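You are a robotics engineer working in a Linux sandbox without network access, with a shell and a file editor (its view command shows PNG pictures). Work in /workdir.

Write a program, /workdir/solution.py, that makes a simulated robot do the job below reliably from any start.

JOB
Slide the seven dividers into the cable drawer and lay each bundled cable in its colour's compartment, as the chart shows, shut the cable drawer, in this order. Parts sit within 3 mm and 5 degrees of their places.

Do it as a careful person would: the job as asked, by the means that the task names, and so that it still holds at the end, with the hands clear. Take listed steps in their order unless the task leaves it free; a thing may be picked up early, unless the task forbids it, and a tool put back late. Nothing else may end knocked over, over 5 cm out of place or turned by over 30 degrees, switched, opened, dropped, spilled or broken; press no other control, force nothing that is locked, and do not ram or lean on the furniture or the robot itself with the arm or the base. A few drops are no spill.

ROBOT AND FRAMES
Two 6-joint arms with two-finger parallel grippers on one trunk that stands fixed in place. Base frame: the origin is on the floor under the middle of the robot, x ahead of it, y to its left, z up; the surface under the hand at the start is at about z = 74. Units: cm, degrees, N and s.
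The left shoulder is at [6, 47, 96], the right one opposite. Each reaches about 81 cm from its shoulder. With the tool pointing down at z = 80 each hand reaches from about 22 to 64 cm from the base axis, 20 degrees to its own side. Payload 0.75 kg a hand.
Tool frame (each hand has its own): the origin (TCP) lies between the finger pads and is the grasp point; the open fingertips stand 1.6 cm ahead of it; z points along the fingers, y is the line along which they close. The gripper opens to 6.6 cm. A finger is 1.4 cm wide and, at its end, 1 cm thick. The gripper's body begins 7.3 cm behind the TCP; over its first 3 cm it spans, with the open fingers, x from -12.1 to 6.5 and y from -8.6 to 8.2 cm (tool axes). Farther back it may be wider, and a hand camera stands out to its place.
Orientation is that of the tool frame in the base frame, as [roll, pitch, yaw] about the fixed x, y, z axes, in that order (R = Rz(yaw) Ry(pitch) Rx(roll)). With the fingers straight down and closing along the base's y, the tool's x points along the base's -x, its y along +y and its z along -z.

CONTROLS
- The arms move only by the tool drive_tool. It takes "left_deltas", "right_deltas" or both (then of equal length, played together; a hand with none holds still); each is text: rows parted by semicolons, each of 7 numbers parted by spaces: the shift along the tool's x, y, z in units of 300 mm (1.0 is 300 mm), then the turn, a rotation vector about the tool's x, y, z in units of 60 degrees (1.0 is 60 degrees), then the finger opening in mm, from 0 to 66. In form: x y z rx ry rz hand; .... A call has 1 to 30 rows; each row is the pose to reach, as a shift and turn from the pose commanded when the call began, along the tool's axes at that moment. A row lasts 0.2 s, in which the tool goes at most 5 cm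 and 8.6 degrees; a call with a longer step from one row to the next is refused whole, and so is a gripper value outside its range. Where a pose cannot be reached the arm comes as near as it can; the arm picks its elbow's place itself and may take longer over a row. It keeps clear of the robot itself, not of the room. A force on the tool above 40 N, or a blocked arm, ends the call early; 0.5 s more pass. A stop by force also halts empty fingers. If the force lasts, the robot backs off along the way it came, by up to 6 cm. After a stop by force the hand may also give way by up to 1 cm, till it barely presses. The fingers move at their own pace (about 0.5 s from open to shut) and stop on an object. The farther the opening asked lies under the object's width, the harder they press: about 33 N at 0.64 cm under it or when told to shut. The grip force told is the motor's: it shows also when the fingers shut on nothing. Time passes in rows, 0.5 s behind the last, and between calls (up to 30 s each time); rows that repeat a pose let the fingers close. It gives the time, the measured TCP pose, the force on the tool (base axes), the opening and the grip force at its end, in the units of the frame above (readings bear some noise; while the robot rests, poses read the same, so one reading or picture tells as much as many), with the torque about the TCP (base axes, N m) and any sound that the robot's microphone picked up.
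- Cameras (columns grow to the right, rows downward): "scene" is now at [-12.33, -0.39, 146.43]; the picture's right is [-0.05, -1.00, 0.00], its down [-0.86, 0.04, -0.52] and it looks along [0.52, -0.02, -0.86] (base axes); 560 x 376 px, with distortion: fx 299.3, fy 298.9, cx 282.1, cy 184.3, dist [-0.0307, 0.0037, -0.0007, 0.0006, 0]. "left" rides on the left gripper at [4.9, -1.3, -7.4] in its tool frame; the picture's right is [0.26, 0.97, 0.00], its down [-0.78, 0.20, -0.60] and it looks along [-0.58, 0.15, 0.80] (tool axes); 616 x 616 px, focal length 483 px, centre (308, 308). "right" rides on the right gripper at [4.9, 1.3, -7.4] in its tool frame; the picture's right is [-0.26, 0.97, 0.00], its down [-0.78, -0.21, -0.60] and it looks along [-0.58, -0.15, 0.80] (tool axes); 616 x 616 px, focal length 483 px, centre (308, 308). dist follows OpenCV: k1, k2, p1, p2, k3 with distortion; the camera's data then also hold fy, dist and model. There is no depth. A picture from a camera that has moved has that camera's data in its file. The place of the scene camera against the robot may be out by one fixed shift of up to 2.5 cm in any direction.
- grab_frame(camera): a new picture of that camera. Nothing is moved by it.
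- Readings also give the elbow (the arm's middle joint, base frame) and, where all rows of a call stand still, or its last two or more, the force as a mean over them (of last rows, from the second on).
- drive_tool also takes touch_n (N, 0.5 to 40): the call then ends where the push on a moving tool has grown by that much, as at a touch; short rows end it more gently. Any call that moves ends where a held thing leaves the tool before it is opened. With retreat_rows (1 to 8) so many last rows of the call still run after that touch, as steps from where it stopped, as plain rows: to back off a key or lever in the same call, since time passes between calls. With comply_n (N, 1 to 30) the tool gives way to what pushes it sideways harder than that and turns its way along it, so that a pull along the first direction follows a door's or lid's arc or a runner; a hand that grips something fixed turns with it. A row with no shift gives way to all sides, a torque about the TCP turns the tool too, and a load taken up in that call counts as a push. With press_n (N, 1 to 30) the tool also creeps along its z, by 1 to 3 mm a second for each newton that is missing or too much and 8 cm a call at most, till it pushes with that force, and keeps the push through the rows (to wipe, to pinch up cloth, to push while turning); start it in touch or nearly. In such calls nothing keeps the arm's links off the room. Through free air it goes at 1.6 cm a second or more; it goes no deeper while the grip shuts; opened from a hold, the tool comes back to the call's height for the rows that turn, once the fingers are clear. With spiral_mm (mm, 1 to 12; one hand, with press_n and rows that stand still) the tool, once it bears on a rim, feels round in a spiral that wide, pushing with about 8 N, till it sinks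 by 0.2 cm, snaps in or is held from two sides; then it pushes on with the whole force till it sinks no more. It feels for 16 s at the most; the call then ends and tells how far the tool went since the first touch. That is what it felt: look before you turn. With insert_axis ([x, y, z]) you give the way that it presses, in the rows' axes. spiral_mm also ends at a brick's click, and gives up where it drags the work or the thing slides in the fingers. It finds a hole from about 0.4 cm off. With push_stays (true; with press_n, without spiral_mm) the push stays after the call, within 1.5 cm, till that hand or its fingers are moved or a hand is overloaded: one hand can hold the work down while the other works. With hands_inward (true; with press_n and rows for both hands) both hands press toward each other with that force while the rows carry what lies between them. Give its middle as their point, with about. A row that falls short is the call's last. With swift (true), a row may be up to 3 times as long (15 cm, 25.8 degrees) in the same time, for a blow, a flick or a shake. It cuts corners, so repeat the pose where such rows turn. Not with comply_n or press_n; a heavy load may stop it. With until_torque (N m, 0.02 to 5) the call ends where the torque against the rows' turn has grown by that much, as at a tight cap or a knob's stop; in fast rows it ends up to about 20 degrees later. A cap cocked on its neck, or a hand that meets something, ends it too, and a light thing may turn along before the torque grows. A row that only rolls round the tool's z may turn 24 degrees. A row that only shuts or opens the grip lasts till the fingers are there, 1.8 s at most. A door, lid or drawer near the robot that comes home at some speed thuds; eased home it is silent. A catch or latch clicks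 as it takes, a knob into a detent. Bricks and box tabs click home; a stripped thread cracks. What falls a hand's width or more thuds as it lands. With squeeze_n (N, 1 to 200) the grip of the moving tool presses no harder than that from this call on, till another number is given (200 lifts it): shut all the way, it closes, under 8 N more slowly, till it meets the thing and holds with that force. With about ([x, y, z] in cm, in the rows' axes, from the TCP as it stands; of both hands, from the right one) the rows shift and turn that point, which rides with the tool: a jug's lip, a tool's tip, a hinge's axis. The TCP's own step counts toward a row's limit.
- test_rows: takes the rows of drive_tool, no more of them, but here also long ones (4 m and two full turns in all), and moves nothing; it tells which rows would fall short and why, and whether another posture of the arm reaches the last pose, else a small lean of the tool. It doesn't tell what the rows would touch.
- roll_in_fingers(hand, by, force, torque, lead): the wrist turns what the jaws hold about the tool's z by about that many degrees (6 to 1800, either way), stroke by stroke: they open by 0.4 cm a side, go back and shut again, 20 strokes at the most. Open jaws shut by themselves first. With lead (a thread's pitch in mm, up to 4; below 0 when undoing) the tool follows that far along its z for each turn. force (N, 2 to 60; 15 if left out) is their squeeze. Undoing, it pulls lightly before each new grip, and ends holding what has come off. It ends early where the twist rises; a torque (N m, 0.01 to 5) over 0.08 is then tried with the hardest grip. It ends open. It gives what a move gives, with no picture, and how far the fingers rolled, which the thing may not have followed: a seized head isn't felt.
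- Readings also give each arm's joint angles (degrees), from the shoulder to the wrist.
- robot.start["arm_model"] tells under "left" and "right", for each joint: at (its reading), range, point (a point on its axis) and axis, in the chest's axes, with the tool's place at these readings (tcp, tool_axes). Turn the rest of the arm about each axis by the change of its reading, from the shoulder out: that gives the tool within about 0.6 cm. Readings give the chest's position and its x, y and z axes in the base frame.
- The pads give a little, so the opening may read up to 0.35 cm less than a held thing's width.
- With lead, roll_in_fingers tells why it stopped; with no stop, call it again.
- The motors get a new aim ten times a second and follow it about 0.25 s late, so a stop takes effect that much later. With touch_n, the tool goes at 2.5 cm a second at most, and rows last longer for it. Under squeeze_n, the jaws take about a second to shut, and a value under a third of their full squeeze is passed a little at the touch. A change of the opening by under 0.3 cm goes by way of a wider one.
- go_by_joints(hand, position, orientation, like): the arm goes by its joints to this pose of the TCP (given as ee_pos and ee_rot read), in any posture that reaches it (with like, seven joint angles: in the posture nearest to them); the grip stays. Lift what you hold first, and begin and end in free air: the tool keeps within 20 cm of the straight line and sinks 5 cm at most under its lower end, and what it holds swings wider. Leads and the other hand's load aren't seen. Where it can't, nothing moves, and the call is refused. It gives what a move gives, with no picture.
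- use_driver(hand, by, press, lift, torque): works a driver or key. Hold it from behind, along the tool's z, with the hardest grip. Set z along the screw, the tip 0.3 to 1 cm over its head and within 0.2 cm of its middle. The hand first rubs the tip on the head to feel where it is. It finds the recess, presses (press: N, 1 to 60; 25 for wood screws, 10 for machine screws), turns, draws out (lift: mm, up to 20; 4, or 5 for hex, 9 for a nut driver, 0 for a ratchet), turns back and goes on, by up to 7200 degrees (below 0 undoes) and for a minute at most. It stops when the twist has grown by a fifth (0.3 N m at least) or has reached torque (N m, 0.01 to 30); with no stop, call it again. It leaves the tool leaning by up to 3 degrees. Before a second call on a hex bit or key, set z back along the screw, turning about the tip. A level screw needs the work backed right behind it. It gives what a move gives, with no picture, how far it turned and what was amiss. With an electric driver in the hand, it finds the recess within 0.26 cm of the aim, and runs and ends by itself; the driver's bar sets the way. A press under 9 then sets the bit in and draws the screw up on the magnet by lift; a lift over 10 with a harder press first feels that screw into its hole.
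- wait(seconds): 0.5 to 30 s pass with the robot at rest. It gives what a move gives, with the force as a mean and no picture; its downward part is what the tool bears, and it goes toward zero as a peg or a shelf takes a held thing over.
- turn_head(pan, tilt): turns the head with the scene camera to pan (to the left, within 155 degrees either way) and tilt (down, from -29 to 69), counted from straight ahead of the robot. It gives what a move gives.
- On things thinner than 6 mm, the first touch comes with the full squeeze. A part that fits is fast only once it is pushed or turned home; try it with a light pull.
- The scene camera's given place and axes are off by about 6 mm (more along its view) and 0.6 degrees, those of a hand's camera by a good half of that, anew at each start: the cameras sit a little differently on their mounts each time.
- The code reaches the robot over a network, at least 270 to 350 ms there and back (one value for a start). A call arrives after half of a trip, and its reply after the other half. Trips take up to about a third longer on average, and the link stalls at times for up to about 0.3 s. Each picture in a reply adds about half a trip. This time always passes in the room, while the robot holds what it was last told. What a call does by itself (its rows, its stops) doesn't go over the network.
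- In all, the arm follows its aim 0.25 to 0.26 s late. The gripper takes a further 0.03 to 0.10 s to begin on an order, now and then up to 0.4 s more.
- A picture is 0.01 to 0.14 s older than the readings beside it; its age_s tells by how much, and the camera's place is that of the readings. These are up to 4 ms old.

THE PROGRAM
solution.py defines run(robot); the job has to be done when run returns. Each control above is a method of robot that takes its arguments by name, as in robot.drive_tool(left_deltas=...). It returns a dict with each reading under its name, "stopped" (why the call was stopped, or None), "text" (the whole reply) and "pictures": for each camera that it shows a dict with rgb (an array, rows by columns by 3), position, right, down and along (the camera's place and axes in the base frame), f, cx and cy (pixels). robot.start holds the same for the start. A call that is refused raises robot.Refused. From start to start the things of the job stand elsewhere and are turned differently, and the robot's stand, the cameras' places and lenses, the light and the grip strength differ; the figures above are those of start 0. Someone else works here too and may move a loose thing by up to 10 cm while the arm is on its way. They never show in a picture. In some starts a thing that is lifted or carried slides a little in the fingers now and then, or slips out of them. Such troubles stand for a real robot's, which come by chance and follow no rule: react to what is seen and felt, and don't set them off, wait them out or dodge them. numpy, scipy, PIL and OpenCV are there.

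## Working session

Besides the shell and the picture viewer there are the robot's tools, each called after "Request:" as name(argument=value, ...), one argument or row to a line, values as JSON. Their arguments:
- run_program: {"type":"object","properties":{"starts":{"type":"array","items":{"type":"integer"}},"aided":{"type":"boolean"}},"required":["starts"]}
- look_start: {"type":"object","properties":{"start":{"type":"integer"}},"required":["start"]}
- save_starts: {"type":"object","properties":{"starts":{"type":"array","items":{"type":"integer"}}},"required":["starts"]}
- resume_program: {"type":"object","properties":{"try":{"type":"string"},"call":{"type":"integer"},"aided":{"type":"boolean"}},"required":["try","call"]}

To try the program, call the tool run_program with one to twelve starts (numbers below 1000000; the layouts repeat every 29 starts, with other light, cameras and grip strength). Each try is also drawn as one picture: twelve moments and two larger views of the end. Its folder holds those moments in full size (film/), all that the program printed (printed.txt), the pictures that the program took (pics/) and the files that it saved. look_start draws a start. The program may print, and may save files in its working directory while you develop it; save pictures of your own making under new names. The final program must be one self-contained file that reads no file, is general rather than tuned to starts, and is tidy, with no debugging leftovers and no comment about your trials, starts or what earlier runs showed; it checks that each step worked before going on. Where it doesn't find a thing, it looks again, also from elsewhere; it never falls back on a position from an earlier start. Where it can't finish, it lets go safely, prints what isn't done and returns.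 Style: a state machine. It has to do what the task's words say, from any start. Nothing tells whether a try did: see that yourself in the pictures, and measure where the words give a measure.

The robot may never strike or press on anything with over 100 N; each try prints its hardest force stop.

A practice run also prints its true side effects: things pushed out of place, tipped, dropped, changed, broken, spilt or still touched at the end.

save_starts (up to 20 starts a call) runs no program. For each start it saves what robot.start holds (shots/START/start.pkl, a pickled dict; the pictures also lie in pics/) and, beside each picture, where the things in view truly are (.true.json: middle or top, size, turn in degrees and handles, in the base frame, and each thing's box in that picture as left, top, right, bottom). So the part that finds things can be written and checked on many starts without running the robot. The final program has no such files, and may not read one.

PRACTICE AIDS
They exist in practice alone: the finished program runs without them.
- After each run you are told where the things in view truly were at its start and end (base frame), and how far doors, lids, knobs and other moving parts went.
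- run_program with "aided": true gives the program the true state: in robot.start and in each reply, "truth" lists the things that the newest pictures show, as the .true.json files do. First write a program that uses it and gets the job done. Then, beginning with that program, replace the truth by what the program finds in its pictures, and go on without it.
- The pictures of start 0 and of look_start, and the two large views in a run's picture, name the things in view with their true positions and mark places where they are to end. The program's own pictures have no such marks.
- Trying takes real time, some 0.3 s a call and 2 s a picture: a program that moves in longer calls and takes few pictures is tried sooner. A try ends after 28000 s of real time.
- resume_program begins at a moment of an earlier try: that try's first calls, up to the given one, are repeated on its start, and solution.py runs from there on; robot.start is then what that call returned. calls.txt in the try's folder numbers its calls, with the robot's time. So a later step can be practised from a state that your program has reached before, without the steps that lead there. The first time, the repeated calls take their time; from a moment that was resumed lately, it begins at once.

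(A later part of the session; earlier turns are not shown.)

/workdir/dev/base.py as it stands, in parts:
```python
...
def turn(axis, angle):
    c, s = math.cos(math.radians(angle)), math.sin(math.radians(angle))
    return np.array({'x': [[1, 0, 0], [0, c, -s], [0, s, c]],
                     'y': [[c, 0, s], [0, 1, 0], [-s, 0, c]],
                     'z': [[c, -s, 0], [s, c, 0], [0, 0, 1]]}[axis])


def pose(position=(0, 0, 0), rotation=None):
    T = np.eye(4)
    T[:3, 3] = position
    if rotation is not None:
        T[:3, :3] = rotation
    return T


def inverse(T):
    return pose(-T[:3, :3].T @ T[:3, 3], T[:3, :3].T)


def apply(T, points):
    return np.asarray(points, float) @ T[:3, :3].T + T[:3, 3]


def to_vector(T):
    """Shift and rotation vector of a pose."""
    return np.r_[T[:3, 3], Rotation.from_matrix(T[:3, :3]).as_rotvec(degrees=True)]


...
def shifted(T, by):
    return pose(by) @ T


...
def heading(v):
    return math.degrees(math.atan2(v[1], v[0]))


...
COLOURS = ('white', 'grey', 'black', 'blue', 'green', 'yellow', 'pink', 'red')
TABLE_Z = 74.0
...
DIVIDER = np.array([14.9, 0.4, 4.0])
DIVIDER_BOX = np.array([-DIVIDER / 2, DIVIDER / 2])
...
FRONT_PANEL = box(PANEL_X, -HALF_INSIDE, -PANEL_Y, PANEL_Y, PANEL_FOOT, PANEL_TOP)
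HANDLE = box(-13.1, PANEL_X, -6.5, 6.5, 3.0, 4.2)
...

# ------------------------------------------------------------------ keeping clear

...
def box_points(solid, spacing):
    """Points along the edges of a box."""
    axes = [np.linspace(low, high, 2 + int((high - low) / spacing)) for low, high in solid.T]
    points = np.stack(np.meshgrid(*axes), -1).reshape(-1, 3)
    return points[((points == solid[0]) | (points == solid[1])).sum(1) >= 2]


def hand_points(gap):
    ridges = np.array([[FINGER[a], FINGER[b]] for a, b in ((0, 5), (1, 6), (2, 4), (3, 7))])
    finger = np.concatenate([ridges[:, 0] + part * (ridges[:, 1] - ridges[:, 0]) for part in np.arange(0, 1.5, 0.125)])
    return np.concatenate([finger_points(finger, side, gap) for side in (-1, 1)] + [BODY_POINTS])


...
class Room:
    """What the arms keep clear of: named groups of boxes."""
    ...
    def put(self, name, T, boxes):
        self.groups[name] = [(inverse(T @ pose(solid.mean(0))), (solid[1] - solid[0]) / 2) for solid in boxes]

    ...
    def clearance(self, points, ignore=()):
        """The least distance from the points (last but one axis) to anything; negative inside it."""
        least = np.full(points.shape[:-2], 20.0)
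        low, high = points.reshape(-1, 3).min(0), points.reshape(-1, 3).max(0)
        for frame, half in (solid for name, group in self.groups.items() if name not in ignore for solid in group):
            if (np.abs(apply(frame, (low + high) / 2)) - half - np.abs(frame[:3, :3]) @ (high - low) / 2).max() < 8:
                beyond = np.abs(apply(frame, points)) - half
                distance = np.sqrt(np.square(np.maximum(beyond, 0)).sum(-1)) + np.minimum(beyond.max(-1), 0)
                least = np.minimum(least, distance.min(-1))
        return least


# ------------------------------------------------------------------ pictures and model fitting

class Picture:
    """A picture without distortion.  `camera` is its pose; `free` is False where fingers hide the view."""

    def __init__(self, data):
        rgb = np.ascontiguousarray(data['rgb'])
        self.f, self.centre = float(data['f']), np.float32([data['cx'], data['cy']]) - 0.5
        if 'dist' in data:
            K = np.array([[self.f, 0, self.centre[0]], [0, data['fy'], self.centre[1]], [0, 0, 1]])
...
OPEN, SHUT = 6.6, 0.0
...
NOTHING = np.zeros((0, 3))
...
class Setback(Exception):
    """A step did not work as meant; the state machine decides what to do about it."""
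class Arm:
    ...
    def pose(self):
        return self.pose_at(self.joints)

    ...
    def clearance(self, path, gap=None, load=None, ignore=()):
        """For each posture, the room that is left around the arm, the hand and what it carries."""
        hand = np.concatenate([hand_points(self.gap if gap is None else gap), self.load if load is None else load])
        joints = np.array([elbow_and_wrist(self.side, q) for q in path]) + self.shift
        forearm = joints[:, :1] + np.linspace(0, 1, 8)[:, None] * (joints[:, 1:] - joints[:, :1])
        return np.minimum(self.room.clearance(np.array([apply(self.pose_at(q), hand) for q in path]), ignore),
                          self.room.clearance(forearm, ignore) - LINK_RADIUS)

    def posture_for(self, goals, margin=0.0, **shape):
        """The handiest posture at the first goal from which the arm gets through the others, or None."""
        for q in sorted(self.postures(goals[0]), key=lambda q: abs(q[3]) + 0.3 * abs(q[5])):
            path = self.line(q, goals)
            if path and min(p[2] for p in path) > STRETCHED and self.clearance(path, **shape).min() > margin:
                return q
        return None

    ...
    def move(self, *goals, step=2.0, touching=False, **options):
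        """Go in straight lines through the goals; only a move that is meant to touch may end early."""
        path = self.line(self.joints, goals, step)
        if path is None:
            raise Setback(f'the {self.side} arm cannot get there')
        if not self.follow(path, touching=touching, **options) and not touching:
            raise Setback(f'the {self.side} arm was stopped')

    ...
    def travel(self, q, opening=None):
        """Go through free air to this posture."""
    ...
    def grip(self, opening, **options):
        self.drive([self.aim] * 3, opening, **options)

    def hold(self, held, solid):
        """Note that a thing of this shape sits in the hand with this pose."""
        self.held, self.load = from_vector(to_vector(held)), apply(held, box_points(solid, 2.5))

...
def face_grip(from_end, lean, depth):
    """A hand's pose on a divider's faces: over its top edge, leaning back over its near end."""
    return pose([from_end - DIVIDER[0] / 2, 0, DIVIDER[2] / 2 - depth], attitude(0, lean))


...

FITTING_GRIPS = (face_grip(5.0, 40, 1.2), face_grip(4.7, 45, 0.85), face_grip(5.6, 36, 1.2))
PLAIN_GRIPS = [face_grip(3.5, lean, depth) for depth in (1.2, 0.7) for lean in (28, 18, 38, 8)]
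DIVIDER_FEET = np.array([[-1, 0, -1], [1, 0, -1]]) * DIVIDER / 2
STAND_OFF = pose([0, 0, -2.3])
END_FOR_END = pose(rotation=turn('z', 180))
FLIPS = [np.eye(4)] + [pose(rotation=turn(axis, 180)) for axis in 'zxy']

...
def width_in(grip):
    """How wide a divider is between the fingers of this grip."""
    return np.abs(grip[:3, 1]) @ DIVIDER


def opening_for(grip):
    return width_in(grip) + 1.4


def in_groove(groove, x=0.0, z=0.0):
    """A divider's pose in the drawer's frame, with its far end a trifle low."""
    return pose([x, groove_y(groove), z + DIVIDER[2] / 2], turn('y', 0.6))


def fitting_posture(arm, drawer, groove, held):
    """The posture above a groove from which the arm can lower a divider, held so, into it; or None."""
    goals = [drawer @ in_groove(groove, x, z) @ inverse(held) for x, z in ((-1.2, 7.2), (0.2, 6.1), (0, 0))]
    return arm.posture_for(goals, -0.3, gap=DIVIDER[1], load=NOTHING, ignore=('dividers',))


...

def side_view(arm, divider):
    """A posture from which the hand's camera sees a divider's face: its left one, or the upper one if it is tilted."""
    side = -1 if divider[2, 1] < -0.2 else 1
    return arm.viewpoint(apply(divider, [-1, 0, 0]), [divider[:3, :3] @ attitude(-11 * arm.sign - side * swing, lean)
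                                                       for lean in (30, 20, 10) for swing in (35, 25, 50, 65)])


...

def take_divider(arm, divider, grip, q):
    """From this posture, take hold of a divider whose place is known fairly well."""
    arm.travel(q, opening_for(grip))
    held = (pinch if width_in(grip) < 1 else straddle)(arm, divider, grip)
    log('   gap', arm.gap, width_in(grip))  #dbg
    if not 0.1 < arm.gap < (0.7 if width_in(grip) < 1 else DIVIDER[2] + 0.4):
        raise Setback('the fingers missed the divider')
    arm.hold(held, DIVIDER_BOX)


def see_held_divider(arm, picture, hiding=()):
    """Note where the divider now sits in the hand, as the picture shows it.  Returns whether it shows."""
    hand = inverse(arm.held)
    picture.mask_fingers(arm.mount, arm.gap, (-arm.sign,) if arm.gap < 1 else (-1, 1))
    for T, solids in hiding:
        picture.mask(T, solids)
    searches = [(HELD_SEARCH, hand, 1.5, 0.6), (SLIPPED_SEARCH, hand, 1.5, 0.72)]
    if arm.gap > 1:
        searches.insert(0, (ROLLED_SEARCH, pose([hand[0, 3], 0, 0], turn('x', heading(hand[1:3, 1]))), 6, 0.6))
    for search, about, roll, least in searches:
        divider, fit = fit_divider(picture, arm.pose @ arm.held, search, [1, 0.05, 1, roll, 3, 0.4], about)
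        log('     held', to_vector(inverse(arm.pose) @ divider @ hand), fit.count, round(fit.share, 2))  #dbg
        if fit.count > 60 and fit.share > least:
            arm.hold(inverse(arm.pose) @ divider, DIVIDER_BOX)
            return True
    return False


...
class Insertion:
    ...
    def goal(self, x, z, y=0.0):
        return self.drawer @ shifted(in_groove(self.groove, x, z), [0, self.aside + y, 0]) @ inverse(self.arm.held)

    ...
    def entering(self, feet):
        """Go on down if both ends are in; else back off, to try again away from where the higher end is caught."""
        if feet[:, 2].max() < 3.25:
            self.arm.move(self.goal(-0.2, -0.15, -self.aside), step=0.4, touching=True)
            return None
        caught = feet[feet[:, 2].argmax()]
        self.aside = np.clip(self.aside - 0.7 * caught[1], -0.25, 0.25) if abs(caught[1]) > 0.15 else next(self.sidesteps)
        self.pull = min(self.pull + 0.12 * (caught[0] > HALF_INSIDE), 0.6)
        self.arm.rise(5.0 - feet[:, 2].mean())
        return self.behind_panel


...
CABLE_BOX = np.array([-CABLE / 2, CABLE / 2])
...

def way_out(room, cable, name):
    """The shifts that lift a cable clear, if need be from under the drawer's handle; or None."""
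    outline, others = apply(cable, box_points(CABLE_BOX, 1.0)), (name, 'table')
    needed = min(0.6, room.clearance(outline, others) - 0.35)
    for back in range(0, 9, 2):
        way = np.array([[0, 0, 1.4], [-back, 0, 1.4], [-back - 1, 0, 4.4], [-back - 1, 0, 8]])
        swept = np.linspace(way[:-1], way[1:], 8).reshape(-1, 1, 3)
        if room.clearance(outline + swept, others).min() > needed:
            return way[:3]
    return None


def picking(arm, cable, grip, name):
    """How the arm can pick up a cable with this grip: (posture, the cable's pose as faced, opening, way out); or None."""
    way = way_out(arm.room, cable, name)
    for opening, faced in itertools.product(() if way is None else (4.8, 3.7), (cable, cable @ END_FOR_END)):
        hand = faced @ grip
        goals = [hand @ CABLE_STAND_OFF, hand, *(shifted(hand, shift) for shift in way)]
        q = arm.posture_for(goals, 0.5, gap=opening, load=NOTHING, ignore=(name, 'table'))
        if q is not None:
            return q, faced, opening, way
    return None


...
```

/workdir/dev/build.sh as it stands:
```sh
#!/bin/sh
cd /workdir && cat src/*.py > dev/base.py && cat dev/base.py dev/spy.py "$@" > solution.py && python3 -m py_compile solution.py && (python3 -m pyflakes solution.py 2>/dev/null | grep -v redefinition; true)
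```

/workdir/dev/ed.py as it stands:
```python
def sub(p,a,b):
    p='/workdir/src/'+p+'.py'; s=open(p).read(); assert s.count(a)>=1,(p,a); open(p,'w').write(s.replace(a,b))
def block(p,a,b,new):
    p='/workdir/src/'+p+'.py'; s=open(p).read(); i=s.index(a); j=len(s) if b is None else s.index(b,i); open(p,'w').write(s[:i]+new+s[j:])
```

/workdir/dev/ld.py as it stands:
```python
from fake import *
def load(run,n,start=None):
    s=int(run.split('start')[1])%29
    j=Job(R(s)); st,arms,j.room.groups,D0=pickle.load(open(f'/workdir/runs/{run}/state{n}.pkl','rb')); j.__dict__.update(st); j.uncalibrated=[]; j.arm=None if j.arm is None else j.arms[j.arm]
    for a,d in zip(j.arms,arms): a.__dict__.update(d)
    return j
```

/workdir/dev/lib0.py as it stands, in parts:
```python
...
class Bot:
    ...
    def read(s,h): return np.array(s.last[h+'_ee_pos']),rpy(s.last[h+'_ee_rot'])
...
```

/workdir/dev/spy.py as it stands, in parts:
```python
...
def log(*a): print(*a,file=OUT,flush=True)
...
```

View /workdir/dev/v.png

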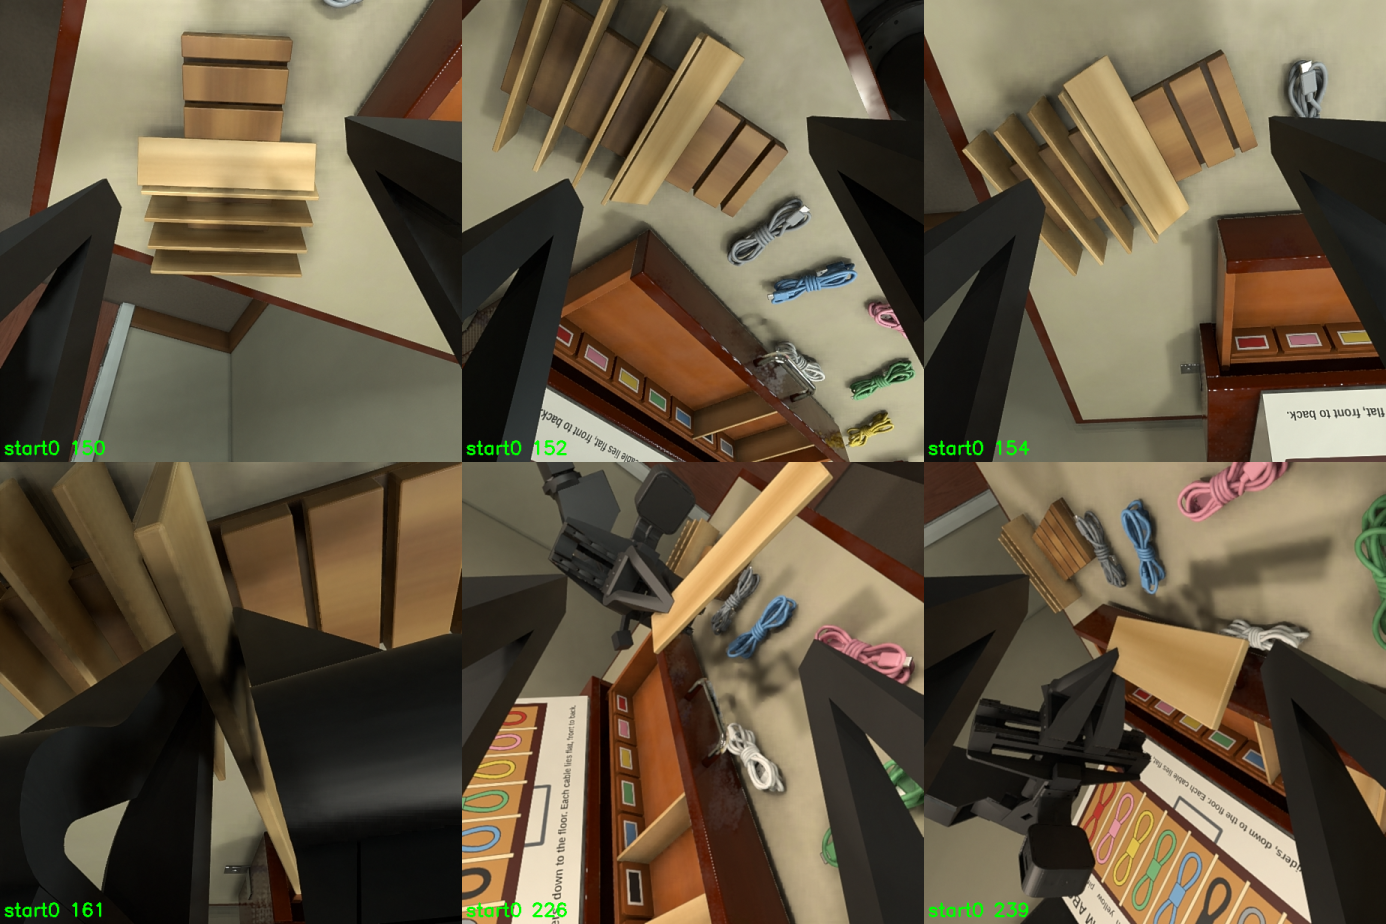

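```bash
cd /workdir/dev && cat > t_g.py <<'E'
from ld import *
for n in (40,142,199,226,239):
    j=load('025_start0',n); print(n,j.rack[:3,3],heading(j.rack[:3,0]),j.slots,j.filled)
E
python3 t_g.py; cd ..; cat src/f_divider.py; grep -n -A12 "^take_stray 154" runs/025_start0/log.txt | sed -E 's/ +/ /g' | cut -c1-200
```

```text
40 [ 38.13 -37.07  76.6 ] 22.000000000000004 [1, 2, 3, 4, 5, 6] []
142 [ 38.13 -37.07  76.6 ] 23.0 [3, 4, 5, 6] [2, 0]
199 [ 38.13 -37.07  76.6 ] 23.0 [3, 4, 5, 6] [2, 0]
226 [ 38.13 -37.07  76.6 ] 23.0 [3, 4, 5, 6] [2, 0]
239 [ 38.13 -37.07  76.6 ] 23.0 [3, 4, 5, 6] [2, 0]
# ------------------------------------------------------------------ seeing dividers

BEVEL = 0.06


def divider_edges(eye):
    """The edges of a divider that show from this place in its frame: its outline, then the creases."""
    facing = np.where(np.abs(eye) > DIVIDER / 2, np.sign(eye), 0)
    half = DIVIDER / 2 - [BEVEL, 0, BEVEL]
    outline, creases = [], []
    for along, a, b in ((0, 1, 2), (2, 0, 1), (1, 0, 2)):
        for sign_a in (-1, 1):
            for sign_b in (-1, 1):
                ends = np.zeros((2, 3))
                ends[:, along], ends[:, a], ends[:, b] = (-half[along], half[along]), sign_a * half[a], sign_b * half[b]
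                faces = int(facing[a] == sign_a) + int(facing[b] == sign_b)
                if faces:
                    (outline if faces == 1 else creases).append(ends)
    return np.array(outline), np.array(creases).reshape(-1, 2, 3)


def outline_scores(picture, poses, edges, spacing=0.5, reach=2.0):
    """For each pose (thing to camera), the mean contrast across those parts of the edges that show."""
    points, directions = edge_points(edges, spacing)
    points, ahead = points.astype(np.float32), (points + 0.05 * directions).astype(np.float32)
    shades = np.log(picture.rgb + 15)
    scores = []
    for batch in np.array_split(poses.astype(np.float32), 1 + len(poses) // 1500):
        rotations, origins = batch[:, :3, :3].transpose(0, 2, 1), batch[:, None, :3, 3]
        pixels = picture.pixels(points @ rotations + origins)
        along = picture.pixels(ahead @ rotations + origins) - pixels
        across = along[..., ::-1] * np.float32([reach, -reach]) / (np.hypot(along[..., :1], along[..., 1:]) + 1e-9)
        contrast = np.abs(sample(shades, pixels + across) - sample(shades, pixels - across)) @ np.ones(3, np.float32)
        shown = picture.shows(pixels)
        scores.append((np.minimum(2 * contrast, 1) * shown).sum(1) / np.maximum(shown.sum(1), 0.3 * len(points)))
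    return np.concatenate(scores)


def pose_grid(*ranges):
    """All small motions whose shifts and turns are drawn from these six lists."""
    v = np.stack(np.meshgrid(*ranges, indexing='ij'), -1).reshape(-1, 6).astype(float)
    grid = np.tile(np.eye(4), (len(v), 1, 1))
    grid[:, :3, :3], grid[:, :3, 3] = Rotation.from_rotvec(v[:, 3:], degrees=True).as_matrix(), v[:, :3]
    return grid


def span(limit, step):
    return np.arange(-round(limit / step), round(limit / step) + 1) * step


def fit_divider(picture, guess, grid, spread, about=np.eye(4), hiding=()):
    """A divider's pose in the world, and the fit, searched on a grid of motions of the frame `about` on it."""
    T = inverse(picture.camera) @ guess @ about
    outline, creases = (apply(inverse(about), edges) for edges in divider_edges(apply(inverse(guess), picture.camera[:3, 3])))
    edges, poses = np.concatenate([outline, creases]), T @ grid
    seeds = poses[np.argsort(-outline_scores(picture, poses, edges, reach=4))[:8]]
    hiding = [(inverse(guess @ about) @ frame, solids) for frame, solids in hiding]
    fits = [Fit(picture, seed, outline, hiding, spread, (6, 3, 2), T, spacing=0.08) for seed in seeds]
    scores = outline_scores(picture, np.array([fit.T for fit in fits]), edges, spacing=0.08, reach=2.5)
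    fit = fits[np.argmax(scores * [fit.share for fit in fits])]
    return picture.camera @ fit.T @ inverse(about), fit


161:take_stray 154 382.2
162- stray grip right [ -3. -0.5 -0.33 -5.72 152.3 -81.76] 3.5547896561140657
163- !! 157 drive_tool 0] stops so far: 1, the hardest at 40 N stopped in row 7 (right hand): the force on the tool passed its limit at 40 N (the readings are from after the stop); the commanded pose 
164- hand [ 0. 0.25 0.26 -0.37 -0.21 0.59] [-5.7 -1.1 5.5]
165- gap 0.69 3.5547896561140657
166-lift_divider 159 409.8
167-carry_divider 160 411.9
168- held [ 0.39 -0.03 0.13 4.04 0.96 -0.15] 206 0.88
169-hand_over 161 411.9
170- pass right [33.04 0. 90. ] [-90. -20. -30.] [ 45.79 31.12 123.09 -22.53 -63.54 -96.24]
171- held [ 0.16 -0.01 0.02 0.18 0.77 0.08] 195 0.83
172- take 168 [-1.02 -0.5 0.45 0.45 -0.24 -0.15] 406 0.86 true [ 0.23 0.04 0.29 -85.91]
173- take 170 [-0.08 0.08 0.41 0.58 0.05 -0.12] 340 0.83 true [ 0.43 -0.11 -0.07 -85.85]
```

```bash
cd /workdir && grep -h -E "STRAY|DROP" runs/025_start8/log.txt runs/021_start17/log.txt | sed -E 's/ +/ /g; s/array//g' | cut -c1-150; cat src/e_drawer.py | sed -n 1,82p
```

```text
DROP 6 0.89 [ 41.94 -10.92 88.55]
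 STRAY 52 [ 41.92 -21.11 74.2 ] [-91.58 0.8 102.64] true (([ 44.7, -19.9, 74.2]), ([0.1 , 0.02, 0. ]), -164.0, 90, [74.0, 74.4])
DROP 5 0.42 [ 33.08 -23.18 82.46]
 STRAY 75 [ 41.87 -21.12 74.34] [ 90.5 -0.52 -77.55] true (([ 44.7, -19.9, 74.2]), ([ 0.15, 0.04, -0.14]), -164.0, 90, [74.0, 74.4])
DROP 4 0.5 [ 33.65 -28.02 82.14]
 STRAY 98 [ 41.94 -21.14 74.28] [ 91.35 -0.32 -77.43] true (([ 44.7, -19.9, 74.2]), ([ 0.08, 0.06, -0.08]), -164.0, 90, [74.0, 74.4])
 STRAY 116 [ 42.39 -21. 74.32] [-91.76 0.03 104.4 ] true (([ 45.2, -19.8, 74.2]), ([ 0.13, 0.01, -0.12]), -142.0, 90, [74.0, 74.4])
 STRAY 134 [ 33.98 -25.08 76.67] [ 88.2 -1.81 144.72] true (([ 36.9, -24. , 76.3]), ([ 0.23, -0.09, -0.37]), -97.0, 86, [75.6, 76.9])
 STRAY 188 [ 34.3 -21.72 76.46] [-87.97 -1.23 -11.09] true (([ 35.2, -20.2, 76. ]), ([-1.78, 0.35, -0.46]), 84.0, 90, [75.8, 76.2])
 STRAY 239 [ 42.56 -20.89 74.34] [-91.64 -0.27 103.98] true (([ 45.4, -19.6, 74.2]), ([ 0.16, 0.1 , -0.14]), 104.0, 90, [74.0, 74.4])
 STRAY 257 [ 42.74 -20.81 74.34] [-91.45 -0.49 102.91] true (([ 45.5, -19.6, 74.2]), ([ 0.08, 0.02, -0.14]), 13.0, 90, [74.0, 74.4])
 STRAY 277 [ 42.37 -20.71 74.45] [-92.26 0.1 101.7 ] true (([ 45.1, -19.7, 74.2]), ([ 0.05, -0.17, -0.25]), 11.0, 90, [74.0, 74.4])
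 STRAY 296 [ 43.04 -20.84 74.34] [-91.94 -0.03 101.99] true (([ 45.8, -19.6, 74.2]), ([ 0.08, 0.05, -0.14]), 0.0, 90, [74.0, 74.4])
 STRAY 314 [ 43.12 -20.93 74.28] [-91.6 0.46 101.06] true (([ 45.9, -19.7, 74.2]), ([ 0.1 , 0.05, -0.08]), 103.0, 90, [74.0, 74.4])
 STRAY 332 [ 42.92 -20.86 74.31] [88.55 0.26 96.39] true (([ 45.7, -19.7, 74.2]), ([ 0.1 , -0.03, -0.11]), 124.0, 90, [74.0, 74.4])
 STRAY 350 [ 42.77 -20.89 74.34] [-91.79 -0.26 93.62] true (([ 45.6, -19.7, 74.2]), ([ 0.15, 0. , -0.14]), 94.0, 90, [74.0, 74.4])
 STRAY 368 [ 43.08 -20.6 74.29] [ 92.14 0.2 -87.61] true None
 STRAY 386 [ 43.1 -20.48 74.32] [ 93.28 0.24 -90.44] true None
 STRAY 407 [ 43.22 -20.72 74.35] [-93.33 -0.38 88.56] true (([ 46. , -19.5, 74.2]), ([ 0.1 , 0.03, -0.15]), 0.0, 90, [74.0, 74.4])
 STRAY 52 [ 40.17 -31.61 77.54] [155.14 5.17 151.96] 0.015947506 true (([ 39.9, -31.8, 76.6]), ([-0.34, -0.35, -0.94]), -116.0, 0, [74.6, 78.6])
 STRAY 59 [42.04 -5.32 79.86] [151.46 -39.5 151.74] 0.116039775 true (([ 39.9, -31.8, 76.6]), ([ -2.28, -26.64, -3.26]), -116.0, 0, [74.6, 78.6])
 STRAY 77 [ 37.45 -32.87 76.33] [159.77 5.89 120.14] 0.0022638768 true (([ 39.9, -31.8, 76.6]), ([2.37, 0.9 , 0.27]), -116.0, 0, [74.6, 78.6])
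 STRAY 84 [42.04 -5.89 81. ] [147. -37.78 142.68] 0.11559718 true (([ 39.9, -31.8, 76.6]), ([ -2.28, -26.07, -4.4 ]), -116.0, 0, [74.6, 78.6])
 STRAY 102 [ 37.04 -31.98 75.89] [158.76 2.38 120.02] 0.0043663294 true (([ 39.9, -31.8, 76.6]), ([2.79, 0.02, 0.71]), -116.0, 0, [74.6, 78.6])
 STRAY 109 [42.04 -5.85 81. ] [147.87 -37.78 142.76] 0.11331567 true (([ 39.9, -31.8, 76.6]), ([ -2.28, -26.11, -4.4 ]), -116.0, 0, [74.6, 78.6])
 STRAY 127 [ 35.07 -27.87 75.94] [151.61 -3.41 122.44] 0.025222026 true (([ 39.9, -31.8, 76.6]), ([ 4.75, -4.1 , 0.66]), -116.0, 0, [74.6, 78.6])
 STRAY 134 [42.04 -5.87 80.95] [148.7 -37.98 142.74] 0.10454557 true (([ 39.9, -31.8, 76.6]), ([ -2.28, -26.08, -4.35]), -116.0, 0, [74.6, 78.6])
 STRAY 152 [ 36.21 -30.02 75.6 ] [152.87 0.04 118.8 ] 0.01941885 true (([ 39.9, -31.8, 76.6]), ([ 3.61, -1.95, 1. ]), -116.0, 0, [74.6, 78.6])
 STRAY 159 [42.04 -6. 80.48] [145.75 -36.86 143.4 ] 0.10866186 true (([ 39.9, -31.8, 76.6]), ([ -2.28, -25.95, -3.88]), -116.0, 0, [74.6, 78.6])
 STRAY 177 [ 37.08 -31.8 75.63] [158.55 0.24 121.53] 0.013966494 true (([ 39.9, -31.8, 76.6]), ([ 2.75, -0.17, 0.97]), -116.0, 0, [74.6, 78.6])
 STRAY 184 [42.04 -5.78 80.06] [148.6 -44.77 151.95] 0.12212246 true (([ 39.9, -31.8, 76.6]), ([ -2.28, -26.17, -3.46]), -116.0, 0, [74.6, 78.6])
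 STRAY 202 [ 35.1 -27.85 75.54] [151.73 -0.2 122.27] 0.029188406 true (([ 39.9, -31.8, 76.6]), ([ 4.72, -4.12, 1.06]), -116.0, 0, [74.6, 78.6])
 STRAY 209 [42.04 -5.8 81. ] [148.66 -36.86 142.04] 0.10532188 true (([ 39.9, -31.8, 76.6]), ([ -2.28, -26.16, -4.4 ]), -116.0, 0, [74.6, 78.6])
 STRAY 227 [ 35.1 -32.69 80.29] [146.26 49.31 90.38] 0.025019366 true (([ 39. , -34.9, 76.6]), ([ 3.82, -2.38, -3.69]), -116.0, 0, [74.6, 78.6])
 STRAY 234 [42.04 -5.82 80.97] [146.53 -38.08 142.65] 0.11440146 true (([ 39.9, -31.8, 76.6]), ([ -2.28, -26.14, -4.37]), -116.0, 0, [74.6, 78.6])
 STRAY 252 [ 36.14 -29.4 75.5 ] [150.32 0.01 122.58] 0.017854314 true (([ 39.9, -31.8, 76.6]), ([ 3.68, -2.57, 1.1 ]), -116.0, 0, [74.6, 78.6])
 STRAY 259 [42.04 -5.9 80.97] [145.84 -37.19 143.15] 0.11678444 true (([ 39.9, -31.8, 76.6]), ([ -2.28, -26.05, -4.37]), -116.0, 0, [74.6, 78.6])
# ------------------------------------------------------------------ seeing the drawer

LABEL_COLOURS = np.array([[1, 1, 1], [.65, .66, .7], [.17, .17, .18], [.45, .68, .98], [.4, .75, .5],
                          [.95, .85, .35], [.95, .62, .78], [.78, .15, .15]])


def find_labels(picture):
    """The white-rimmed labels that show whole: (corners, colour's name)."""
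    pale = (picture.rgb[..., 2] > 0.55 * picture.rgb[..., 0] + 2) & (picture.rgb.max(2) > 60)
    outlines, _ = cv2.findContours(pale.astype(np.uint8), cv2.RETR_LIST, cv2.CHAIN_APPROX_NONE)
    labels = []
    for outline in outlines:
        area = -cv2.contourArea(outline, True)
        if not 200 < area < 14000:
            continue
        hull = cv2.convexHull(outline)
        quad = cv2.approxPolyDP(hull, 0.035 * cv2.arcLength(hull, True), True)
        if len(quad) != 4 or abs(cv2.contourArea(quad) / area - 1) > 0.15:
            continue
        quad = quad[:, 0].astype(float)
        middle = quad.mean(0)
        if quad.min() < 2 or quad.max() > len(picture.rgb) - 3:
            continue
        inside = np.median(sample(picture.rgb, middle + 0.4 * (quad - middle)), axis=0)
        rim = np.median(sample(picture.rgb, middle + 0.9 * ((quad + np.roll(quad, 1, 0)) / 2 - middle)), axis=0)
        misfit = np.linalg.norm(LABEL_COLOURS - inside / (rim + 1), axis=1)
        if misfit.min() < 0.3:
            labels.append((quad, COLOURS[misfit.argmin()]))
    return labels


def pose_from_labels(picture, guess, order):
    """The drawer's pose in the camera's frame from its labels' corners, starting from a rough guess."""
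    matches = []
    for quad, colour in find_labels(picture):
        corners = label_corners(order.index(colour))
        expected = picture.pixels(apply(guess, corners))
        quad = min((np.roll(q, k, 0) for q in (quad, quad[::-1]) for k in range(4)),
                   key=lambda q: np.abs(q - q.mean(0) - expected + expected.mean(0)).sum())
        size = np.linalg.norm(np.ptp(expected, axis=0))
        if np.abs(quad - quad.mean(0) - expected + expected.mean(0)).max() < 0.2 * size:
            matches.append((corners, quad, (quad - expected).mean(0), size))
    groups = [[m for m in matches if np.linalg.norm(m[2] - seed[2]) < 0.6 * seed[3]] for seed in matches]
    group = max(groups, key=len, default=[])
    if not group:
        return None
    points, pixels = (np.repeat(np.concatenate([m[k] for m in group]), 2, axis=0) for k in (0, 1))
    normals, T = np.tile(np.eye(2), (len(points) // 2, 1)), guess
    for noise in (40, 6, 2):
        T = adjust(picture, T, points, pixels, normals, guess, np.diag([0.01] * 3 + [0.1] * 3), noise)[0]
    return T


def fit_drawer(picture, guess, order):
    """Fit of the open drawer in a hand's picture, from a rough guess; or None."""
    edges, hiding, spread = DRAWER_EDGES, [(np.eye(4), DRAWER_SOLIDS + [CABINET_ROOF])], [5, 5, 5, 4, 4, 4]
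    start = pose_from_labels(picture, guess, order)
    if start is None:
        return None
    labels = Fit(picture, start, LABEL_RIMS, hiding, spread, (6, 3, 2), guess)
    row = pose([LABEL_X, 0, LABEL_Z])
    tilts = [labels.T @ row @ pose(rotation=turn('y', tilt)) @ inverse(row) for tilt in (0, -2, 2, -4, 4)]
    fit = max((Fit(picture, T, edges, hiding, spread, (5, 3, 2), guess) for T in tilts), key=lambda f: f.count)
    return fit if labels.share > 0.55 and labels.count >= 30 and fit.share > 0.45 else None


def track_drawer(picture, drawer, filled, slide=0.4):
    """The drawer's pose, if the picture shows it close to this one or slid by up to so much; else None."""
    edges, eye = DRAWER_EDGES, apply(inverse(drawer), picture.camera[:3, 3])
    for y in map(groove_y, filled):
        far_side = y + np.sign(y - eye[1]) * (DIVIDER[1] / 2 - 0.02)
        edges = np.concatenate([edges, [[[x, far_side, DIVIDER[2] - 0.03] for x in (-BLOCK_X, BLOCK_X)]]])
    guess = inverse(picture.camera) @ drawer
    poses = guess @ pose_grid(span(slide, 0.1), span(0.3, 0.1), span(0.2, 0.2), [0], [0], [0])
    seed = poses[outline_scores(picture, poses, edges).argmax()]
    hiding = [(np.eye(4), DRAWER_SOLIDS + divider_solids(filled)), (inverse(seed) @ guess, [CABINET_ROOF])]
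    fit = Fit(picture, seed, edges, hiding, [slide, 0.1, 0.1, 0.15, 0.15, 0.15], (6, 3, 2), guess)
    log('  track', to_vector(inverse(guess) @ fit.T), fit.count, round(fit.share, 2))  #dbg
    off = apply(inverse(guess) @ fit.T, eye * [0, 1, 0]) - eye * [0, 1, 0]
    return picture.camera @ fit.T if fit.count > 50 and fit.share > 0.62 and (np.abs(off) < [slide + 0.2, 0.6, 0.6]).all() else None
```

```bash
cd /workdir && python3 - <<'E'
import glob,re,numpy as np
for f in sorted(glob.glob('runs/02[015]*/log.txt')):
    L=open(f).read().split('\n'); v=[];st=None;first=False
    for l in L:
        if l and l[0]!=' ': st=l.split()[0]; first=True
        elif l.startswith('  track') and first and st in('fit_divider','check_divider','lay_cable','check_cable'):
            x=[float(t) for t in re.findall(r'-?\d+\.?\d*',l)]; first=False
            v.append((st,x))
    for st in ('fit_divider','check_divider','lay_cable','check_cable'):
        a=np.array([x for s,x in v if s==st])
        if len(a): print(f[5:17],st,len(a),'x',a[:,0].min(),a[:,0].max(),'y',np.abs(a[:,1]).max(),'z',np.abs(a[:,2]).max(),'share',np.sort(a[:,-1])[:3],'n',a[:,-2].min())
E
```

```text
020_start1/l fit_divider 3 x -0.02 -0.0 y 0.07 z 0.17 share [0.85 0.88 0.89] n 205.0
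020_start1/l check_divider 1 x 0.05 0.05 y 0.0 z 0.13 share [1.] n 200.0
020_start17/ fit_divider 3 x -0.02 0.02 y 0.07 z 0.06 share [0.89 0.9  0.91] n 219.0
020_start17/ check_divider 1 x -0.01 -0.01 y 0.04 z 0.02 share [0.99] n 195.0
020_start2/l fit_divider 2 x -0.14 -0.14 y 0.1 z 0.09 share [0.89 0.9 ] n 239.0
020_start3/l fit_divider 6 x -0.16 -0.0 y 0.1 z 0.02 share [0.82 0.85 0.91] n 178.0
020_start3/l check_divider 4 x -0.03 0.03 y 0.09 z 0.04 share [0.87 0.87 0.93] n 156.0
020_start4/l fit_divider 3 x -0.06 -0.04 y 0.05 z 0.08 share [0.87 0.87 0.89] n 210.0
020_start4/l check_divider 1 x -0.01 -0.01 y 0.05 z 0.03 share [1.] n 190.0
020_start5/l fit_divider 5 x -0.09 0.01 y 0.08 z 0.16 share [0.83 0.84 0.89] n 186.0
020_start5/l check_divider 3 x -0.07 0.05 y 0.04 z 0.16 share [0.76 0.92 0.97] n 138.0
020_start6/l fit_divider 5 x -0.13 0.1 y 0.1 z 0.08 share [0.83 0.85 0.86] n 186.0
020_start6/l check_divider 3 x -0.07 0.08 y 0.06 z 0.14 share [0.85 0.97 0.97] n 153.0
020_start7/l fit_divider 4 x -0.17 -0.06 y 0.28 z 0.1 share [0.86 0.87 0.88] n 168.0
020_start7/l check_divider 2 x -0.11 -0.1 y 0.15 z 0.14 share [1. 1.] n 194.0
021_start1/l fit_divider 7 x -0.06 0.29 y 0.08 z 0.21 share [0.85 0.86 0.86] n 189.0
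021_start1/l check_divider 7 x 0.0 0.06 y 0.04 z 0.15 share [0.86 0.97 0.99] n 160.0
021_start1/l check_cable 5 x -0.02 0.08 y 0.1 z 0.21 share [0.92 0.93 0.96] n 185.0
021_start3/l fit_divider 7 x -0.18 0.03 y 0.1 z 0.03 share [0.84 0.85 0.91] n 184.0
021_start3/l check_divider 7 x -0.13 0.1 y 0.09 z 0.08 share [0.86 0.89 0.96] n 154.0
021_start3/l check_cable 8 x -0.2 0.02 y 0.08 z 0.06 share [0.91 0.93 0.95] n 178.0
021_start5/l fit_divider 7 x -0.23 0.05 y 0.07 z 0.1 share [0.8  0.81 0.88] n 178.0
021_start5/l check_divider 8 x -0.14 0.06 y 0.04 z 0.11 share [0.78 0.91 0.94] n 143.0
021_start5/l check_cable 1 x 0.4 0.4 y 0.01 z 0.07 share [0.4] n 87.0
025_start0/l fit_divider 3 x -0.07 -0.04 y 0.14 z 0.04 share [0.87 0.88 0.89] n 195.0
025_start0/l check_divider 2 x -0.04 0.01 y 0.11 z 0.1 share [0.88 1.  ] n 161.0
025_start13/ fit_divider 7 x -0.09 0.68 y 0.15 z 0.11 share [0.59 0.84 0.85] n 146.0
025_start13/ check_divider 6 x -0.05 0.28 y 0.11 z 0.1 share [0.85 0.96 0.97] n 156.0
025_start8/l fit_divider 2 x -0.11 -0.02 y 0.09 z 0.0 share [0.8  0.87] n 173.0
025_start8/l check_divider 2 x 0.0 0.06 y 0.05 z 0.02 share [0.92 0.94] n 160.0
```

```bash
cd /workdir && cat dev/ed.py && cat src/f_zz_scene.py && python3 - <<'E'
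import sys; sys.path.insert(0,'dev')
from ed import *
H='src/h_dividers.py'; J='src/j_job.py'; I='src/i_cables.py'
sub(H,'''FITTING_GRIPS = (face_grip(5.0, 40, 1.2), face_grip(4.7, 45, 0.85), face_grip(5.6, 36, 1.2))
''','''FITTING_GRIPS = (face_grip(5.0, 40, 1.2), face_grip(4.7, 45, 0.85), face_grip(5.6, 36, 1.2))
REACHING_GRIPS = (face_grip(3.8, 49, 0.85), face_grip(3.0, 54, 0.85))
''')
sub(H,'''END_FOR_END = pose(rotation=turn('z', 180))
''','''STRAIGHT_UP = np.array([[0, 0, 1.4], [0, 0, 5]])
END_FOR_END = pose(rotation=turn('z', 180))
''')
block(H,'def fitting_posture','def side_view','''def deepest(groove, held):
    """How near to the floor a divider that is held so gets before the hand meets the drawer's front."""
    front = Room()
    front.put('front', np.eye(4), [FRONT_PANEL, HANDLE])
    hand = apply(inverse(held), hand_points(DIVIDER[1]))
    return next((z for z in np.arange(0, 1.6, 0.1) if front.clearance(apply(in_groove(groove, 0, z), hand)) > -0.2), 1.6)


def fitting_posture(arm, drawer, groove, held, spare=0.0):
    """The posture above a groove from which the arm can lower a divider, held so, into it, with reach to spare; or None."""
    places = ((-1.2, 7.2), (0.2 + spare, 6.1), (0, deepest(groove, held)))
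    goals = [drawer @ in_groove(groove, x, z) @ inverse(held) for x, z in places]
    return arm.posture_for(goals, -0.3, gap=DIVIDER[1], load=NOTHING, ignore=('dividers',))


def suits_fitting(held):
    """Whether a divider that is held so leaves the camera a good view of its groove."""
    hand = inverse(held)
    return any(abs(hand[0, 3] - grip[0, 3]) < 1.0 and abs(hand[2, 3] - 1.0) < 0.7 and
               np.linalg.norm(to_vector(held @ grip)[3:]) < 8 for grip in FITTING_GRIPS + REACHING_GRIPS)


def crowded(arm, divider, grip, ignore=()):
    """Whether something else stands between the open fingers of this grip."""
    jaw = np.linspace([0, -0.5, 0], [0, 0.5, 0], 20) * opening_for(grip) - [0, 0, 1]
    return arm.room.clearance(apply(divider @ grip, jaw), ('stray', 'given', *COLOURS, *ignore)) < 0


def taking_posture(arm, divider, grip, way=(), ignore=()):
    """The posture from which the arm can look at a divider, take it with this grip and go this way with it; or None."""
    goals = [divider @ grip @ STAND_OFF, divider @ grip, *(shifted(divider @ grip, shift) for shift in way)]
    if crowded(arm, divider, grip, ['rack']):
        return None
    return arm.posture_for(goals, 0.2, gap=opening_for(grip), load=NOTHING, ignore=ignore)


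''')
block(H,'def take_divider','def see_held_divider','''def keep_higher(arm, held):
    """Slide up along two dividers that stand face to face in the fingers, and close on the one that stands higher."""
    divider = arm.pose @ held
    arm.grip(arm.gap + 0.6)
    arm.move(shifted(arm.pose, [0, 0, TABLE_Z + DIVIDER[2] + 0.5 - arm.pose[2, 3]]), step=0.3, touching=True)
    arm.grip(SHUT)
    return inverse(arm.pose) @ divider


def take_divider(arm, divider, grip, q):
    """From this posture, take hold of a divider whose place is known fairly well."""
    arm.travel(q, opening_for(grip))
    by_edges = width_in(grip) > 1
    held = (straddle if by_edges else pinch)(arm, divider, grip)
    log('   gap', arm.gap, width_in(grip), crowded(arm, divider, grip))  #dbg
    if by_edges and 0.5 < arm.gap < 1:
        held = keep_higher(arm, held)
        log('   higher', arm.gap)  #dbg
    if not (0.1 < arm.gap < 0.5 or (by_edges and 1.5 < arm.gap < DIVIDER[2] + 0.4 and not crowded(arm, divider, grip))):
        raise Setback('the fingers missed the divider')
    arm.hold(held, DIVIDER_BOX)


''')
sub(H,'''            self.arm.move(self.goal(-0.2, -0.15, -self.aside), step=0.4, touching=True)
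''','''            self.arm.move(self.goal(-0.2, deepest(self.groove, self.arm.held) - 0.15, -self.aside), step=0.4, touching=True)
''')
block(I,'def way_out','def picking','')
sub(I,"way = way_out(arm.room, cable, name)","way = arm.room.way_out(apply(cable, box_points(CABLE_BOX, 1.0)), (name, 'table'))")
open('src/c_z_room.py','w').write(open('dev/base.py').read().split('# ------------------------------------------------------------------ keeping clear')[0][:0]+open('src/c_z_room.py').read()) if 0 else None
sub('src/c_z_room.py','''                least = np.minimum(least, distance.min(-1))
        return least
''','''                least = np.minimum(least, distance.min(-1))
        return least

    def way_out(self, outline, ignore):
        """The shifts that lift a thing clear, if need be from under the drawer's handle or front; or None."""
        needed = min(0.6, self.clearance(outline, ignore) - 0.35)
        for back, low, drift in itertools.product(range(0, 13, 2), (1.4, 0.2), (1, 0)):
            way = np.array([[0, 0, 0], [0, 0, low], [-back, 0, low], [-back - drift, 0, 4.6], [-back - drift, 0, 8]])
            swept = np.linspace(way[:-1], way[1:], 8).reshape(-1, 1, 3)
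            if self.clearance(outline + swept, ignore).min() > needed:
                return way[1:-1]
        return None
''')
E
```

```text
def sub(p,a,b):
    p='/workdir/src/'+p+'.py'; s=open(p).read(); assert s.count(a)>=1,(p,a); open(p,'w').write(s.replace(a,b))
def block(p,a,b,new):
    p='/workdir/src/'+p+'.py'; s=open(p).read(); i=s.index(a); j=len(s) if b is None else s.index(b,i); open(p,'w').write(s[:i]+new+s[j:])
# ------------------------------------------------------------------ the view from the head

RACK_PITCH, RACK_Z = 3.1, 76.6
RACK_BLOCK = box(-3.6, 3.6, -11.1, 11.1, TABLE_Z - RACK_Z, 75.8 - RACK_Z)


def locate_drawer(picture):
    """The open drawer's pose and the camera's pose that agrees with the drawer's known height; or None."""
    plan = Plan(picture, pose([55, 0, FLOOR_Z + WALL_TOP]), 25, 65, 0.4)
    rough, score = plan.match('lining', flat(13.5, 48), [0])
    if score < 0.2:
        return None
    edges = [([x, -PANEL_Y, z], [x, PANEL_Y, z]) for x, z in ((PANEL_X, PANEL_FOOT), (-HALF_INSIDE, PANEL_TOP))]
    edges += [([x, -SIDE_IN, z], [x, SIDE_IN, z]) for x, z in ((BACK_OUT, WALL_TOP), (BLOCK_X, 0))]
    for s in (-1, 1):
        edges.append(([-HALF_INSIDE, s * SIDE_OUT, WALL_TOP], [BLOCK_X, s * SIDE_OUT, WALL_TOP]))
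        edges.append(([PANEL_X, s * PANEL_Y, PANEL_FOOT], [PANEL_X, s * PANEL_Y, PANEL_TOP]))
    edges = np.concatenate([edges, LABEL_RIMS])
    guess = inverse(picture.camera) @ shifted(rough, [0.5, 0, -WALL_TOP])
    poses = guess @ pose_grid(span(3, 0.3), span(1.5, 0.3), [0], [0], [0], span(3, 1))
    seed = poses[outline_scores(picture, poses, edges, reach=1.2).argmax()]
    fit = Fit(picture, seed, edges, [], [3, 3, 2, 0.4, 0.05, 1], (3, 2, 1.5, 1.5), guess, spacing=0.2)
    drawer = level(picture.camera @ fit.T, FLOOR_Z)
    log('  drawer', score, (picture.camera @ fit.T)[:3, 3], fit.count, fit.share)  #dbg
    return (drawer, drawer @ inverse(fit.T)) if fit.share > 0.5 else None


def depth_of(picture, open_drawer):
    """How far the drawer is pushed in, from where the pale table ends under its dark front."""
    plan = Plan(picture, open_drawer @ pose([PANEL_X + TRAVEL / 2, 0, PANEL_FOOT]), TRAVEL / 2 + 3, SIDE_IN, 0.1)
    dark = (plan.mask('case') | plan.mask('lining')).mean(0)
    rise = np.convolve(dark, np.repeat([1, -1], 15) / 15, 'valid')
    depth = plan.cells[0, 15 + rise.argmax(), 0] + TRAVEL / 2 - 0.2
    log('  depth', depth, rise.max())  #dbg
    return depth if rise.max() > 0.3 else None


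def read_chart(picture, drawer):
    """The compartments' colours from left to right, as the chart on the cabinet draws them; or None."""
    plan = Plan(picture, drawer @ pose([CABINET_X + 8, 0, 21], turn('y', -70) @ turn('z', -90)), 26, 14, 0.2)
    paper = np.percentile(plan.rgb.reshape(-1, 3), 85, axis=0)
    drawn = (plan.rgb[..., 0] / paper[0] > 1.12 * plan.rgb[..., 1] / paper[1]) & plan.known
    boxes = cv2.connectedComponentsWithStats(drawn.astype(np.uint8))[2][1:]
    if not len(boxes):
        return None
    left, top, width, height, _ = boxes[boxes[:, -1].argmax()]
    bands = [[(left + width * (0.5 + 0.1185 * (k - 3.5)), top + height / 2 + rise) for rise in (-2, 0, 2)] for k in range(8)]
    misfits = np.linalg.norm(sample(plan.rgb, bands).mean(1)[:, None] / paper - LABEL_COLOURS, axis=2)
    cells, colours = linear_sum_assignment(misfits)
    log('  chart', width, height, misfits[cells, colours])  #dbg
    return tuple(COLOURS[k] for k in colours) if misfits[cells, colours].mean() < 0.25 else None


def in_slot(slot):
    """A divider's pose in the rack's frame."""
    return pose([0, (3 - slot) * RACK_PITCH, 0])


def rack_solids(slots):
    return [RACK_BLOCK] + [DIVIDER_BOX + in_slot(slot)[:3, 3] for slot in slots]


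def fit_rack(picture, guess, slots, swing, hiding):
    """The rack's pose, with dividers in these slots, from its outline near the guess; and how well it fits."""
    for reach, step, angles in ((26, 0.4, span(swing, 4)), (19, 0.2, span(3, 1))):
        guess, score = Plan(picture, guess, reach, reach, step, hiding).match('wood', rack_solids(slots), angles)
    return guess, score


def locate_rack(picture, slots, hiding):
    """The pose of the rack, which has dividers in these slots; or None."""
    plan = Plan(picture, pose([45, 0, RACK_Z]), 25, 70, 0.6, hiding)
    plan.keep_to_table()
    rough = plan.match('wood', rack_solids(slots), span(60, 10))[0]
    rack, score = fit_rack(picture, rough, slots, 16, hiding)
    log('  rack', rack[:2, 3], heading(rack[:3, 0]), score)  #dbg
    return rack if score > 0.45 else None

Traceback (most recent call last):
  File "<stdin>", line 4, in <module>
  File "/workdir/dev/ed.py", line 2, in sub
    p='/workdir/src/'+p+'.py'; s=open(p).read(); assert s.count(a)>=1,(p,a); open(p,'w').write(s.replace(a,b))
                                 ~~~~^^^
FileNotFoundError: [Errno 2] No such file or directory: '/workdir/src/src/h_dividers.py.py'
```

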